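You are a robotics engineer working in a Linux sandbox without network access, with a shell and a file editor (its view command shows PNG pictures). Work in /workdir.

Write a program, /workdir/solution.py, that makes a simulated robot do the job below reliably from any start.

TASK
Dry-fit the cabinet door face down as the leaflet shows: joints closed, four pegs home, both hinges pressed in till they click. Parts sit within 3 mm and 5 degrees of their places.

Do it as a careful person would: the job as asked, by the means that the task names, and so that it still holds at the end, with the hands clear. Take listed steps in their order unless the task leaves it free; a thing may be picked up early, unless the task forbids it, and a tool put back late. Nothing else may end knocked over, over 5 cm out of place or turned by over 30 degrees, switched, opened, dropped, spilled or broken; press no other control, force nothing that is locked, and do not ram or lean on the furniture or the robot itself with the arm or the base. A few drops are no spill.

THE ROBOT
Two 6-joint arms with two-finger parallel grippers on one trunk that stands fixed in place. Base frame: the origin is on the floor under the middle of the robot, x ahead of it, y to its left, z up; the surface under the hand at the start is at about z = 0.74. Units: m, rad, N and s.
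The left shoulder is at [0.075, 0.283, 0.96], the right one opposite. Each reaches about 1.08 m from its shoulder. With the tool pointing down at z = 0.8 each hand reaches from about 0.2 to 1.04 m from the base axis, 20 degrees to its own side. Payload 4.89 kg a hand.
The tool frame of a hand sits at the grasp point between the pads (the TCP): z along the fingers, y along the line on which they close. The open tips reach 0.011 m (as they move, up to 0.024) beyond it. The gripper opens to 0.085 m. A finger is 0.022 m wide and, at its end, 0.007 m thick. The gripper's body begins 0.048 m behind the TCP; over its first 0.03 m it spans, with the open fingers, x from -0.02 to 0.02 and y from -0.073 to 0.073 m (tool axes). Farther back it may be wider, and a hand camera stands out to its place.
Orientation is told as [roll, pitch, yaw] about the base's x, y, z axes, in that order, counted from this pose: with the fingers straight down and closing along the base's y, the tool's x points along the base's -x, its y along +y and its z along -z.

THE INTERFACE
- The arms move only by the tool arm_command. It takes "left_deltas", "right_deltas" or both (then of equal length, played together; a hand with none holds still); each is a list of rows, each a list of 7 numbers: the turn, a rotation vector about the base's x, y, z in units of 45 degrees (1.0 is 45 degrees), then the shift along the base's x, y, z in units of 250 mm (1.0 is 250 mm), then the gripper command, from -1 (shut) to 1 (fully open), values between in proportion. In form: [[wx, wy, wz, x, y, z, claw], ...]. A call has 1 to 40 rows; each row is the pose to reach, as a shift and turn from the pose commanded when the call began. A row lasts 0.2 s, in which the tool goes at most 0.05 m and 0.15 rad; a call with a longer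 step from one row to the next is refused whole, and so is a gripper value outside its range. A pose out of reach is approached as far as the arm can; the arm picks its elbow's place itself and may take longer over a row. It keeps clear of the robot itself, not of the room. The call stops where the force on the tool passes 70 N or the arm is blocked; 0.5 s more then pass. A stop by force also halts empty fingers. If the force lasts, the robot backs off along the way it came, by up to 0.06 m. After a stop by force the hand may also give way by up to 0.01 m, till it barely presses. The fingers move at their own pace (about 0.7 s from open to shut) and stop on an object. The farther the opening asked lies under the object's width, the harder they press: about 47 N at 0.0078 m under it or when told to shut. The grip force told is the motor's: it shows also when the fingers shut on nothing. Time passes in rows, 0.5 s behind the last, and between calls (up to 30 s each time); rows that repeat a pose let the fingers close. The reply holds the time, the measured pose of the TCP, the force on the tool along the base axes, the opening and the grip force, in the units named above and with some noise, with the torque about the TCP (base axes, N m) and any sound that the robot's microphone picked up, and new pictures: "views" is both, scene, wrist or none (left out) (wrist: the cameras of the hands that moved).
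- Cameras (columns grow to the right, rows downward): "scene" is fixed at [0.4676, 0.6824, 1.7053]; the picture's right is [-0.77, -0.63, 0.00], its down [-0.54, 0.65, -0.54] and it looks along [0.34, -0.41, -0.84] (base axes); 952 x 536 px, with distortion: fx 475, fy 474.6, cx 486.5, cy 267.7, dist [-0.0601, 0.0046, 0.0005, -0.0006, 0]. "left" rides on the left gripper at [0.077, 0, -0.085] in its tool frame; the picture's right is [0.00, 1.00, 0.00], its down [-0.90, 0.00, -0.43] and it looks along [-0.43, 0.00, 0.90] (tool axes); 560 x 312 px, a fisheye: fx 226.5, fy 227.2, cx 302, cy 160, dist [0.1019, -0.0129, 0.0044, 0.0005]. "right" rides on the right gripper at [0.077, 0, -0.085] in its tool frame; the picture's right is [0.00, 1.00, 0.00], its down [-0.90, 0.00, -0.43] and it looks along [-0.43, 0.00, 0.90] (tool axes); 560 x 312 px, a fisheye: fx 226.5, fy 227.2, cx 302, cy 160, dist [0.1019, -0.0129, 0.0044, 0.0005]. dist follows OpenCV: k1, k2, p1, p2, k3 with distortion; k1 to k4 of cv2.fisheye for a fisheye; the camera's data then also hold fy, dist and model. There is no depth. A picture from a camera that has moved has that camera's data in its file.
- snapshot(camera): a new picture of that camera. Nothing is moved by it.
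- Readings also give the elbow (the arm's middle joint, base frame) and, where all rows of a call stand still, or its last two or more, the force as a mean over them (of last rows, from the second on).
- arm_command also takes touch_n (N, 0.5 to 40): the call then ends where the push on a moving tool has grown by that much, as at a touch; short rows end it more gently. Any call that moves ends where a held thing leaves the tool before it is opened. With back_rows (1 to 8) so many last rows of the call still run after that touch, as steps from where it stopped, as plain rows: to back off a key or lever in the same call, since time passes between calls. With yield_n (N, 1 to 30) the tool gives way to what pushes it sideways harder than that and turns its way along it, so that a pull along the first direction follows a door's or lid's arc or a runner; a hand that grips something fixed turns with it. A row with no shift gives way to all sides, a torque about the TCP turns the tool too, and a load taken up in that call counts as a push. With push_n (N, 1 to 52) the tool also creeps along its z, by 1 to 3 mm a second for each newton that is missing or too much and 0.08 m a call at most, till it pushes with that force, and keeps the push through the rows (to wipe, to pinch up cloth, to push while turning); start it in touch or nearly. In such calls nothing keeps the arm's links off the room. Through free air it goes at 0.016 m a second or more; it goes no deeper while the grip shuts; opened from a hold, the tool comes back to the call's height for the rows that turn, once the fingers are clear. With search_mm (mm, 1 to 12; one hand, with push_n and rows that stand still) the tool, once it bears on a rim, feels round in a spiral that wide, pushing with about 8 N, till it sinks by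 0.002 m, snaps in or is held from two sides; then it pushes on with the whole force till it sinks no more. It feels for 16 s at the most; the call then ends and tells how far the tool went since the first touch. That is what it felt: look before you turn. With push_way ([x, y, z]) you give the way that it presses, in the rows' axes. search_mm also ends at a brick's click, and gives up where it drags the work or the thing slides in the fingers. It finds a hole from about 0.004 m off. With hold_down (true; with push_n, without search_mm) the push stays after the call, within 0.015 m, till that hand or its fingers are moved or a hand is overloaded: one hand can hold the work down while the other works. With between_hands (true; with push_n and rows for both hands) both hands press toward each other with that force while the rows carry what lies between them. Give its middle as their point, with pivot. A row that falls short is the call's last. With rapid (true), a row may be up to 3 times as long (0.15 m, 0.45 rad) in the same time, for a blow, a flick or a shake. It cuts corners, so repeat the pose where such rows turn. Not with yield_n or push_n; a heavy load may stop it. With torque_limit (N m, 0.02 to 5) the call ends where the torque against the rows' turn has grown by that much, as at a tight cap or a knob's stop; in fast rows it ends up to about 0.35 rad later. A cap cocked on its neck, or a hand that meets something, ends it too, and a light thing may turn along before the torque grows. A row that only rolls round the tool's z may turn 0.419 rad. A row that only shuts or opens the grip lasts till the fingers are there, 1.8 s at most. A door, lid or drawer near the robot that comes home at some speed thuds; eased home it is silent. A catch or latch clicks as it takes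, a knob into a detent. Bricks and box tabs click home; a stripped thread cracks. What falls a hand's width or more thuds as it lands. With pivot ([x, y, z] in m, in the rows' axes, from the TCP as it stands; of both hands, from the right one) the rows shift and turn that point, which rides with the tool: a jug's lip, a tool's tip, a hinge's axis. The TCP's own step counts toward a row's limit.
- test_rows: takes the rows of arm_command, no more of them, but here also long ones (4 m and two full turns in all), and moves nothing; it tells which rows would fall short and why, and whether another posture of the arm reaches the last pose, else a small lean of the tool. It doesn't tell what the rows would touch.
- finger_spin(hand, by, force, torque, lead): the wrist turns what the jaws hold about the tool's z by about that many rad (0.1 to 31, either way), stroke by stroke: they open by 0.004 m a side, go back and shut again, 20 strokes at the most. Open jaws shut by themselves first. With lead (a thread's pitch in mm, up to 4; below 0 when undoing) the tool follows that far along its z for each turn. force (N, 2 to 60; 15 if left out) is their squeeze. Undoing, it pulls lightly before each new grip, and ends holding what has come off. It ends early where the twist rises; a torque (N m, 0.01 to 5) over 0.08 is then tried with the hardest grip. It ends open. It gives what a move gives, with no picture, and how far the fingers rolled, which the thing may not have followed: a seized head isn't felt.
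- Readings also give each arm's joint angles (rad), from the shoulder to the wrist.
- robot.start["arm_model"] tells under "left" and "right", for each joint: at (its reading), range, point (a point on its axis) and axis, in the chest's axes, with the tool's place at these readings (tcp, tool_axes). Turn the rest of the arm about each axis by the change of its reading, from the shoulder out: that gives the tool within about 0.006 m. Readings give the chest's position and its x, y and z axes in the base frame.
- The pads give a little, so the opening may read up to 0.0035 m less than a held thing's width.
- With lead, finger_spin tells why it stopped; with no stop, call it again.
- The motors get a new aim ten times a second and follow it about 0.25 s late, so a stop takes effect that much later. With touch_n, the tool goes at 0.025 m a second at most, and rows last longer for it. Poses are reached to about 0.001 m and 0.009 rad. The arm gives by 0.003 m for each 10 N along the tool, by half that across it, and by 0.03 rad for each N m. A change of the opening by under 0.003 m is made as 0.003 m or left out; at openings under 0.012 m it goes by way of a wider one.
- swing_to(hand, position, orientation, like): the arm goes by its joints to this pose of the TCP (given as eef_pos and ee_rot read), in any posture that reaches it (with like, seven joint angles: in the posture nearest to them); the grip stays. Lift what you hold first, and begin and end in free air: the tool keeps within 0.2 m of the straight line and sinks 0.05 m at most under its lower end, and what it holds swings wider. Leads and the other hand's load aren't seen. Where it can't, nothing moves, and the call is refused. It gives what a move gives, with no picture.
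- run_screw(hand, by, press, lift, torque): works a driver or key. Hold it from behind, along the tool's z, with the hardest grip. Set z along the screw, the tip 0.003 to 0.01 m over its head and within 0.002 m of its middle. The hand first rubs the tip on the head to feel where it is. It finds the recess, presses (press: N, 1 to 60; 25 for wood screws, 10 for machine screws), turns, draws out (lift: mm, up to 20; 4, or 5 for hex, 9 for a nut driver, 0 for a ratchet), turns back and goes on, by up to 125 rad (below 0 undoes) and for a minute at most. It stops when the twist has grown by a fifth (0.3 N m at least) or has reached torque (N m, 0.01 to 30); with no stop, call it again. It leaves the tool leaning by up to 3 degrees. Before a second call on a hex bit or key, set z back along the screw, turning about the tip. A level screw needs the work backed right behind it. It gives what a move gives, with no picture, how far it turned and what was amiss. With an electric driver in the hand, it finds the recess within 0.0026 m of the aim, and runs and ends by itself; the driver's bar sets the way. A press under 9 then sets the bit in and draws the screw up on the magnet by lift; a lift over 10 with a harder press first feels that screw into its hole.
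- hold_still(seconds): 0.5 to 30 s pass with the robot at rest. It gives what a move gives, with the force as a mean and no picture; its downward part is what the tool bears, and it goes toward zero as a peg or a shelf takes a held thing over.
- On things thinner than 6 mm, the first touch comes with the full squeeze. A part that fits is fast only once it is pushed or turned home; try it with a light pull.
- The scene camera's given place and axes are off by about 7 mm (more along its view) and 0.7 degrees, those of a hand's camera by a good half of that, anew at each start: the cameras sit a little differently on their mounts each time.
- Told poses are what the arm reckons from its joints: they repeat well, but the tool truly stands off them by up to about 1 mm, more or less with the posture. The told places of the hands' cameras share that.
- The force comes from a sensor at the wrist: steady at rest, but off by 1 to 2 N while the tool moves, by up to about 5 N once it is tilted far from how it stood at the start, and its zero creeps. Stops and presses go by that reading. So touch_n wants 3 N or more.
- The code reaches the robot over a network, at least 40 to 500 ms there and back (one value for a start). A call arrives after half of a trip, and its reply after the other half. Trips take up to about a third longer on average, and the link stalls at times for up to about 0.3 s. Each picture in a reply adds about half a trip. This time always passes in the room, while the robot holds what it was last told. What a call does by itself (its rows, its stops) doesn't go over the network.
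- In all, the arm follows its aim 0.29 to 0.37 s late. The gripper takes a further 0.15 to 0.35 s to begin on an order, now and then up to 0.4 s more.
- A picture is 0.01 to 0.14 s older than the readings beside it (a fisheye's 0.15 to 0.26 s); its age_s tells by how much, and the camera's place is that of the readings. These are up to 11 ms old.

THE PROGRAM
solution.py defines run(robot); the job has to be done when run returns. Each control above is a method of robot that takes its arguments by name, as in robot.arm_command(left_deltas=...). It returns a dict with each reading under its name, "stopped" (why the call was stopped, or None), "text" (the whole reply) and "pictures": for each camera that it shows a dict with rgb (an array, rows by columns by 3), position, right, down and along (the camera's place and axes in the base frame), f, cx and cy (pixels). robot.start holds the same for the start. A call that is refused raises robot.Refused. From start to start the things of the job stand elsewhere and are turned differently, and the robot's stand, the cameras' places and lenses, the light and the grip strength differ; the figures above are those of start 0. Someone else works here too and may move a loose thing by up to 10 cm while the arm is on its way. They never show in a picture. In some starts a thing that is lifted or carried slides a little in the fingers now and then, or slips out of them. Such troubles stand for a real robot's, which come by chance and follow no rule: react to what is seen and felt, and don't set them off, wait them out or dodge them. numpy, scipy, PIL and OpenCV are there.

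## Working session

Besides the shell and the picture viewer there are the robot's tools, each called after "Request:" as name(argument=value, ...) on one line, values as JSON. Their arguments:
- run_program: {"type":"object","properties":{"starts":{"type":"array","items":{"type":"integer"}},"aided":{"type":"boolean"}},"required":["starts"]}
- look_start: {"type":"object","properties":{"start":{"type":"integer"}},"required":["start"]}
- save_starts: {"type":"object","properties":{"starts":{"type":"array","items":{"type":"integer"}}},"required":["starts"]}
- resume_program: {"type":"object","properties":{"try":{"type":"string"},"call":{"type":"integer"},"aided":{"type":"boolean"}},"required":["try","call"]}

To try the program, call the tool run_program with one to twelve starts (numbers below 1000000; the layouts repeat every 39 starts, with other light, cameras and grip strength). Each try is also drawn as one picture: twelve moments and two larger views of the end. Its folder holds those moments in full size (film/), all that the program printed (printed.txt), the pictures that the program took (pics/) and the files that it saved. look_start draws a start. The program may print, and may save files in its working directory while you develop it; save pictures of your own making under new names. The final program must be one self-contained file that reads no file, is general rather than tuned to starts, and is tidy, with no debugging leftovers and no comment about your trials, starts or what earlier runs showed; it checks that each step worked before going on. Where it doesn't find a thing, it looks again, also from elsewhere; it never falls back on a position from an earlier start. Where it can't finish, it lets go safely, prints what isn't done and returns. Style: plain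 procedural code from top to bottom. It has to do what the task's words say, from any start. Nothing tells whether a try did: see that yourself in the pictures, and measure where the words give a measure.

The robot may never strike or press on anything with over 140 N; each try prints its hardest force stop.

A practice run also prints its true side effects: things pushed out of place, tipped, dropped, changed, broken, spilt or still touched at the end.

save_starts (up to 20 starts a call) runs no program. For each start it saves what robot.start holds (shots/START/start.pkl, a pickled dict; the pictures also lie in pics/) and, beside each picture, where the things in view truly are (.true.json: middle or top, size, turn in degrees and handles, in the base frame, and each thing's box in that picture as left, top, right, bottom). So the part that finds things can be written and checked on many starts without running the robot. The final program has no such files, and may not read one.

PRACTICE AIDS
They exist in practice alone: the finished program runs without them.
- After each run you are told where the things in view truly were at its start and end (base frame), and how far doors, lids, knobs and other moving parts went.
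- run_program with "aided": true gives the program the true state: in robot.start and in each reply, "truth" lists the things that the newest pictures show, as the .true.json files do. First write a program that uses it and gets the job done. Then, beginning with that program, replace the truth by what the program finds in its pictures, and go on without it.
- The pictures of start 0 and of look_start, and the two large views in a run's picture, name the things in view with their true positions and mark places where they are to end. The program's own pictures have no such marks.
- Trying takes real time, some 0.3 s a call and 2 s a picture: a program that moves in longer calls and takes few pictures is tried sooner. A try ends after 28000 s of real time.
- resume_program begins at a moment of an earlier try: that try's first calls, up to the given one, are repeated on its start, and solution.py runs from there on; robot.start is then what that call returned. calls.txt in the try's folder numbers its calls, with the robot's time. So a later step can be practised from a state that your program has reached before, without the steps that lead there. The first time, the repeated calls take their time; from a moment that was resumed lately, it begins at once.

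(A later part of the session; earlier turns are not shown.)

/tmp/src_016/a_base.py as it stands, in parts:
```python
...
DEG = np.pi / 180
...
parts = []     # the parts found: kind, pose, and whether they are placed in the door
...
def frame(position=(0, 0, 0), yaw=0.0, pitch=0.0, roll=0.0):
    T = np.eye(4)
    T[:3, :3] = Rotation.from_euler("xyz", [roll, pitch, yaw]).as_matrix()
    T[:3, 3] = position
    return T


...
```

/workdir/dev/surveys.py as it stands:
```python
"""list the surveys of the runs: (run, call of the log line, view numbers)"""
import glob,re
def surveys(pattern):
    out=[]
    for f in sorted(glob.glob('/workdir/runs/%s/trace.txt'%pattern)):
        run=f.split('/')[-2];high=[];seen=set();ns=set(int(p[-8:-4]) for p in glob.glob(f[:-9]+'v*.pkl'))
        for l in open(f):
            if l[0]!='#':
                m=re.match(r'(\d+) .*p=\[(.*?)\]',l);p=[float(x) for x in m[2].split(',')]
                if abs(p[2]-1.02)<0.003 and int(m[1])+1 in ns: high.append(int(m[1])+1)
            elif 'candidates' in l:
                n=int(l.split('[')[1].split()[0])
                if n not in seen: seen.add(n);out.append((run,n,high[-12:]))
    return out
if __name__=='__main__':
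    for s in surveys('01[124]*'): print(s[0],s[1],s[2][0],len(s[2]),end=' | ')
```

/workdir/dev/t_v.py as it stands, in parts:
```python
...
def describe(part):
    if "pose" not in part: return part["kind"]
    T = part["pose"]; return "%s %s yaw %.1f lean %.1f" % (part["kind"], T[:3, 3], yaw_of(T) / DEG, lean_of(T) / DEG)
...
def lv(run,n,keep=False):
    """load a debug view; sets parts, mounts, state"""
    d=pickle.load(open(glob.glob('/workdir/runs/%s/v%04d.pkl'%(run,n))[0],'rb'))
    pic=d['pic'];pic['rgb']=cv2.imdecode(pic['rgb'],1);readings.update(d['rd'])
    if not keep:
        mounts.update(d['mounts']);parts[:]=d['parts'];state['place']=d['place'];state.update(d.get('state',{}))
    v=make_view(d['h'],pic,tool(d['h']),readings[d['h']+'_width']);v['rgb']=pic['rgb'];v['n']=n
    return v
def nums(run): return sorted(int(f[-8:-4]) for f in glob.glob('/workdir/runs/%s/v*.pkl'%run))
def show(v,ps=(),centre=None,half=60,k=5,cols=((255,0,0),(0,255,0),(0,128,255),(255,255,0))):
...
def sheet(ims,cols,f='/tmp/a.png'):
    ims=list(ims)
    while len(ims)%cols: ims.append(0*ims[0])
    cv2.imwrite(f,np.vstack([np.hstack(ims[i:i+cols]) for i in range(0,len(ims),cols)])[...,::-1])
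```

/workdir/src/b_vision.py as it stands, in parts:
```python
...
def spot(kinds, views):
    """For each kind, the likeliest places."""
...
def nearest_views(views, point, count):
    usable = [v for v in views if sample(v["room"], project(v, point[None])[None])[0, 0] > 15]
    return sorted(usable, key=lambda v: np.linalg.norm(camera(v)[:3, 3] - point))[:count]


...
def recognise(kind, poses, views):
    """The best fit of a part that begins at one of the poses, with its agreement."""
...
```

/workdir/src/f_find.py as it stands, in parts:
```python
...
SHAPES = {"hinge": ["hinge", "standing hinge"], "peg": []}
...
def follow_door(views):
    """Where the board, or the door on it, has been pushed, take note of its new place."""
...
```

```bash
cd /workdir; grep -n "^##" runs/018_start167/trace.txt | grep -v "line up\|remeasure\|press \|candidates\|displacement fence" | cut -c1-190 | head -50
```

```text
1:## [709 1428s] ==== step hinge cpu 1
2:## [709 1428s] take hinge [0.9084 0.0685 0.7759] yaw 173.2 lean 105.3 left cost 5.4 tool [0.91  0.069 0.797] [ -2. -14.  -6.] -> [0.719 0.384 0.782] [  0. -15. 150.] False
6:## [715 1442s] confirm hinge 0.5 hinge [0.9218 0.0545 0.7729] yaw -170.5 lean 105.6 moved [ 13.5 -14.   -3. ] 16.28deg
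7:## [715 1442s] TROUBLE a hinge is not where it was 
24:## [742 1482s] displacement hinge stile 0.87 [ 0.5 -1.7  0. ] 0.09deg [0. 0. 0.]
26:## [742 1482s] found 0.97 hinge [0.934  0.4736 0.7582] yaw 178.9 lean 109.7
27:## [742 1482s] found 0.6 hinge [0.9319 0.0072 0.765 ] yaw -86.6 lean 96.0
34:## [749 1522s] door off [[[0.3, -0.5], [0.7, -1.1]], [[-1.2, -0.2], [-1.2, -0.2]]]
39:## [753 1532s] pushed plain stile left [ 0.9 -0.5  0.6] -0.18deg F [-0.4  0.4  0.6]
46:## [760 1541s] door off [[[0.7, 1.0], [1.2, 1.1]], [[-1.3, -0.6], [-1.3, -0.6]]]
47:## [760 1541s] ==== step hinge cpu 43
48:## [760 1541s] TROUBLE there is no way to move the hinge 
65:## [787 1584s] displacement hinge stile 0.85 [-0.1 -0.5 -0. ] -0.03deg [0. 0. 0.]
67:## [787 1584s] found 0.96 hinge [0.9316 0.4734 0.7639] yaw -0.6 lean 102.0
68:## [787 1584s] found 0.68 hinge [0.9318 0.0069 0.765 ] yaw -85.9 lean 96.0
75:## [794 1620s] door off [[[0.8, 1.1], [0.9, 0.9]], [[-1.1, -0.5], [-1.1, -0.5]]]
76:## [794 1620s] ==== step hinge cpu 74
77:## [794 1620s] TROUBLE there is no way to move the hinge 
94:## [821 1661s] displacement hinge stile 0.86 [-0.4 -0.4 -0. ] -0.05deg [0. 0. 0.]
96:## [821 1661s] found 0.97 hinge [0.9334 0.4733 0.7587] yaw 179.2 lean 110.1
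97:## [821 1661s] found 0.61 hinge [0.932  0.0081 0.765 ] yaw -86.9 lean 96.0
104:## [828 1704s] door off [[[0.7, 1.0], [1.0, 0.7]], [[-1.3, -0.5], [-1.3, -0.5]]]
105:## [828 1704s] ==== step hinge cpu 110
106:## [828 1704s] TROUBLE there is no way to move the hinge 
123:## [855 1745s] displacement hinge stile 0.84 [-0.2 -0.3 -0. ] -0.03deg [0. 0. 0.]
125:## [855 1745s] found 0.97 hinge [0.9341 0.4733 0.7586] yaw 178.7 lean 110.3
126:## [855 1745s] found 0.61 hinge [0.9325 0.0072 0.765 ] yaw -87.0 lean 96.0
133:## [862 1785s] door off [[[0.5, 1.3], [1.0, 0.9]], [[-1.2, -0.6], [-1.2, -0.6]]]
134:## [862 1785s] ==== step hinge cpu 143
135:## [862 1785s] TROUBLE there is no way to move the hinge 
152:## [889 1827s] displacement hinge stile 0.85 [ 0.2 -0.5 -0. ] -0.01deg [0. 0. 0.]
154:## [889 1827s] found 0.94 hinge [0.9337 0.4739 0.7588] yaw 177.3 lean 110.5
155:## [889 1827s] found 0.69 hinge [0.9384 0.037  0.7999] yaw 173.8 lean 51.8
162:## [896 1870s] door off [[[0.5, 1.1], [1.1, 0.9]], [[-1.1, -0.5], [-1.1, -0.5]]]
163:## [896 1870s] ==== step hinge cpu 180
168:## [901 1883s] take hinge [0.9384 0.037  0.7999] yaw 173.8 lean 51.8 right cost 0.9 tool [0.934 0.035 0.805] [-25.  21. 164.] -> [0.902 0.058 0.802] [ -0. -25.  -0.] True
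173:## [908 1895s] confirm hinge 0.24 hinge [0.943 0.033 0.788] yaw 157.5 lean 0.0 moved [  4.6  -4.1 -11.9] -5.61deg
174:## [908 1895s] TROUBLE a hinge is not where it was 
193:## [937 1937s] displacement hinge stile 0.86 [-0.4  0.2  0. ] 0.09deg [0. 0. 0.]
195:## [937 1937s] found 0.97 hinge [0.9333 0.4727 0.7587] yaw 179.5 lean 109.0
211:## [963 2002s] found 0.99 hinge [0.9335 0.4736 0.7585] yaw 177.9 lean 109.7
212:## [963 2002s] found 0.69 hinge [0.9323 0.0073 0.765 ] yaw -87.0 lean 96.0
219:## [970 2045s] door off [[[0.4, 1.1], [1.2, 0.9]], [[-1.4, -0.6], [-1.4, -0.6]]]
220:## [970 2045s] ==== step hinge cpu 248
221:## [970 2045s] TROUBLE there is no way to move the hinge 
238:## [997 2088s] displacement hinge stile 0.85 [-0.  -0.1 -0. ] 0.09deg [0. 0. 0.]
240:## [997 2088s] found 0.93 hinge [0.934  0.4734 0.758 ] yaw 178.0 lean 110.0
256:## [1023 2153s] found 0.99 hinge [0.9335 0.4734 0.7583] yaw 177.9 lean 109.5
257:## [1023 2153s] found 0.69 hinge [0.9323 0.0074 0.765 ] yaw -86.8 lean 96.0
264:## [1030 2195s] door off [[[0.9, 1.2], [1.1, 1.0]], [[-1.1, -0.5], [-1.1, -0.5]]]
```

```bash
cd /workdir; cat > /tmp/m.py <<'E'
exec(open('/workdir/dev/t_v.py').read())
run='018_start167'
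ims=[]
for n in [k for k in nums(run) if 710<=k<=715 or 743<=k<=749 or 902<=k<=908][:9]:
    v=lv(run,n);ims.append(show(v,[],np.array([0.94,0.04,0.77]),half=65,k=4))
sheet(ims,3)
E
python3 /tmp/m.py
```

```text
(no output)
```

View /tmp/a.png

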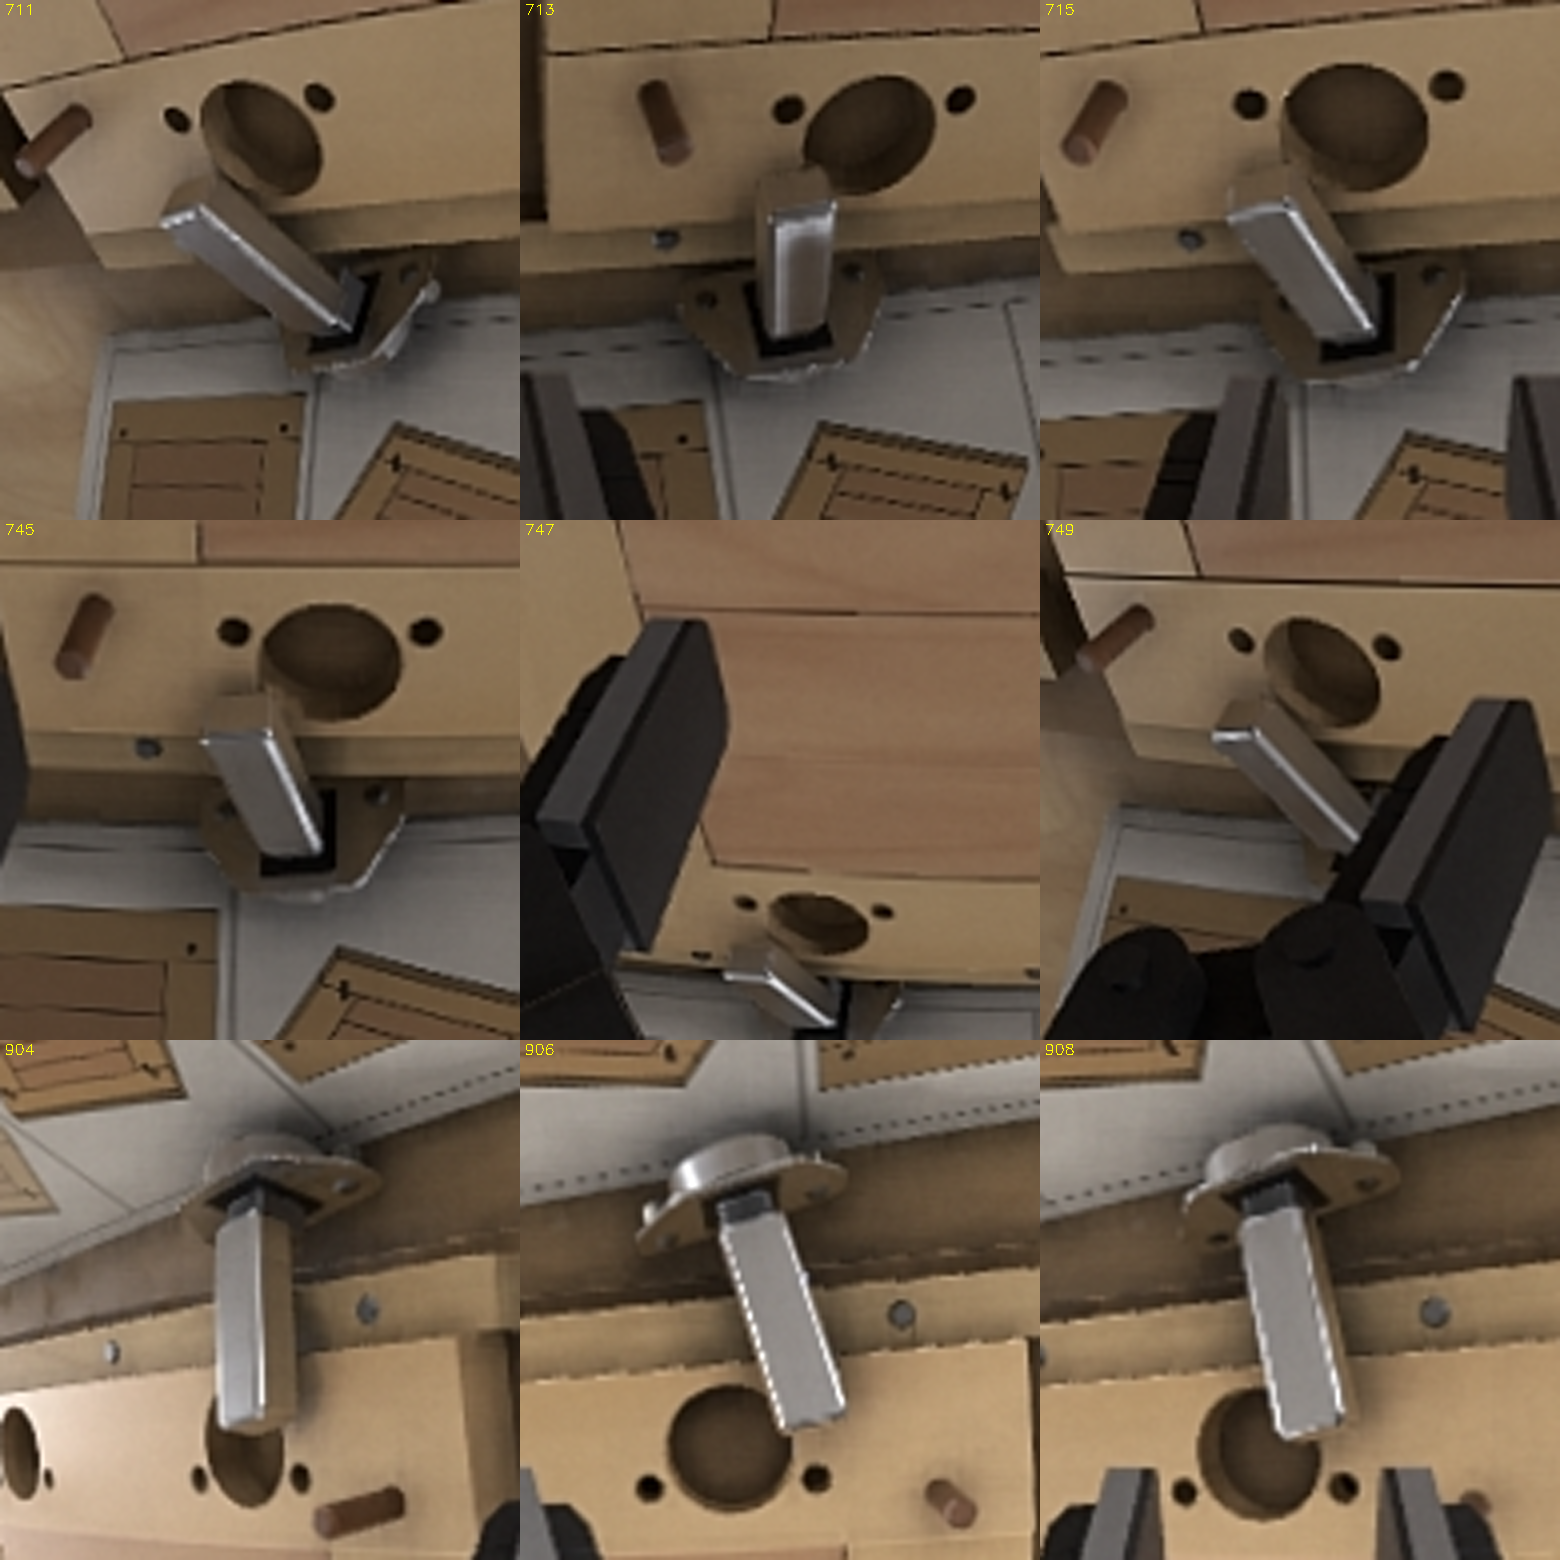

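```bash
cd /workdir; cat > /tmp/m.py <<'E'
exec(open('/workdir/dev/t_v.py').read())
sys.path.insert(0,'/workdir/dev')
from surveys import surveys
ims=[]
for run,n,ns in surveys('018*')[:3]+[s for s in surveys('016_start167') if s[1] in (520,546,603,734)]:
    vs=[lv(run,k) for k in ns];follow_door(vs)
    parts[:]=[p for p in parts if p['placed']]
    pl=spot(SHAPES['hinge'],vs);print(run,n,pl['hinge'][:6].round(3).tolist(),pl['standing hinge'][:3].round(3).tolist())
    best=[]
    for x in (0.92,0.93,0.94):
      for y in (0.04,0.05,0.06,0.07):
        for lean in (70,85):
            best.append(recognise('hinge',[frame([x,y,0.772],190*DEG,-lean*DEG)],vs))
    best.sort(key=lambda p:-p['score']);print([(round(p['score'],2),describe(p)) for p in best[:2]])
    p=best[0];ims+=[show(v,[p],p['pose'][:3,3],half=32,k=4) for v in nearest_views(vs,p['pose'][:3,3],3)]
sheet(ims,6)
E
python3 /tmp/m.py | grep -v displacement
```

```text
018_start167 742 [[1.006, -0.068, 2.775], [1.028, 0.042, 3.037], [0.968, 0.05, 0.262], [0.938, 0.472, 3.037], [0.914, 0.466, 0.681], [0.998, 0.036, 0.942]] [[0.93, 0.472, 4.503], [1.012, 0.05, 1.885], [0.998, -0.064, 1.78]]
[(np.float64(0.65), 'hinge [0.9211 0.0384 0.7689] yaw -170.0 lean 88.8'), (np.float64(0.59), 'hinge [0.935  0.0425 0.761 ] yaw -168.5 lean 104.0')]
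018_start167 787 [[0.966, 0.048, 0.262], [0.936, 0.472, 3.089], [1.008, -0.072, 2.775], [1.016, 0.04, 3.299], [1.016, 0.042, 3.299], [0.916, 0.464, 0.681]] [[0.932, 0.47, 4.503], [0.978, -0.012, 3.403], [0.98, -0.042, 2.985]]
[(np.float64(0.73), 'hinge [0.922  0.0378 0.7682] yaw -167.9 lean 90.2'), (np.float64(0.7), 'hinge [0.9353 0.0417 0.761 ] yaw -168.9 lean 104.0')]
018_start167 821 [[0.966, 0.048, 0.262], [0.938, 0.472, 3.037], [1.01, -0.07, 2.827], [0.998, 0.032, 0.995], [0.918, 0.488, 5.812], [0.916, 0.462, 0.471]] [[0.93, 0.472, 4.503], [0.732, 0.802, 4.66], [0.978, -0.012, 3.403]]
[(np.float64(0.65), 'hinge [0.936  0.0368 0.761 ] yaw -171.6 lean 104.0'), (np.float64(0.6), 'hinge [0.9206 0.037  0.7702] yaw -161.1 lean 90.1')]
016_start167 520 [[0.962, 0.06, 0.052], [0.936, 0.472, 3.089], [1.0, -0.07, 2.723], [1.018, 0.042, 2.985], [0.916, 0.462, 0.471], [1.1, -0.072, 0.314]] [[0.932, 0.47, 4.503], [0.91, 0.474, 6.231], [0.934, 0.052, 4.398]]
[(np.float64(0.72), 'hinge [0.9301 0.0613 0.761 ] yaw -178.7 lean 104.0'), (np.float64(0.71), 'hinge [0.9302 0.0612 0.761 ] yaw -178.8 lean 104.0')]
016_start167 546 [[0.962, 0.06, 0.0], [0.938, 0.472, 3.142], [1.002, -0.07, 2.775], [1.002, -0.068, 2.775], [0.918, 0.488, 5.812], [0.916, 0.464, 0.681]] [[0.93, 0.472, 4.503], [0.732, 0.8, 4.66], [0.988, -0.064, 1.833]]
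[(np.float64(0.66), 'hinge [0.9299 0.0543 0.761 ] yaw -177.7 lean 104.0'), (np.float64(0.64), 'hinge [0.9303 0.0544 0.761 ] yaw -178.2 lean 104.0')]
016_start167 603 [[0.964, 0.066, 0.0], [0.996, -0.068, 2.775], [1.02, 0.044, 3.037], [0.936, 0.472, 3.142], [0.914, 0.464, 0.628], [0.918, 0.488, 5.812]] [[0.932, 0.47, 4.503], [0.988, -0.064, 1.78], [0.972, -0.04, 2.985]]
[(np.float64(0.61), 'hinge [0.913  0.0645 0.78  ] yaw 174.9 lean 104.0'), (np.float64(0.6), 'hinge [0.913  0.0647 0.78  ] yaw 174.4 lean 104.0')]
016_start167 734 [[0.964, 0.066, 6.231], [0.998, -0.07, 2.775], [1.02, 0.044, 2.985], [0.936, 0.472, 3.089], [0.916, 0.464, 0.681], [1.066, -0.078, 6.021]] [[0.932, 0.47, 4.503], [0.988, -0.064, 1.78], [0.934, 0.064, 4.241]]
[(np.float64(0.74), 'hinge [0.9161 0.0696 0.7706] yaw 171.0 lean 92.0'), (np.float64(0.55), 'hinge [0.9271 0.0681 0.7732] yaw -178.8 lean 84.2')]
```

```bash
cd /workdir; ls; wc -l src/*.py; cat build.py
```

```text
build.py
dev
pics
runs
shots
solution.py
src
start0
  118 src/a_base.py
  533 src/b_vision.py
  101 src/c_room.py
  144 src/d_motion.py
  121 src/e_plan.py
  225 src/f_find.py
  144 src/g_handle.py
  425 src/h_steps.py
   60 src/z_run.py
 1871 total
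"""python3 build.py [final | CHECKPOINT.pkl]"""
import glob,sys,base64,os
src="".join(open(f).read() for f in sorted(glob.glob('/workdir/src/[a-z]_*.py')))
arg=sys.argv[1] if len(sys.argv)>1 else ''
if arg=='final':
    src="".join(l for l in src.splitlines(True) if not l.rstrip().endswith('# DBG'))
else:
    src+=open('/workdir/dev/dbg.py').read()+"RESUME = %r\nMAX_TROUBLES = %s\nSLIP = %s\n"%(base64.b64encode(open(arg,"rb").read()) if arg else None,os.environ.get("MT",3),os.environ.get("SLIP",0))
open('/workdir/solution.py','w').write(src);compile(src,'s','exec');print(len(src.splitlines()),'lines')
```

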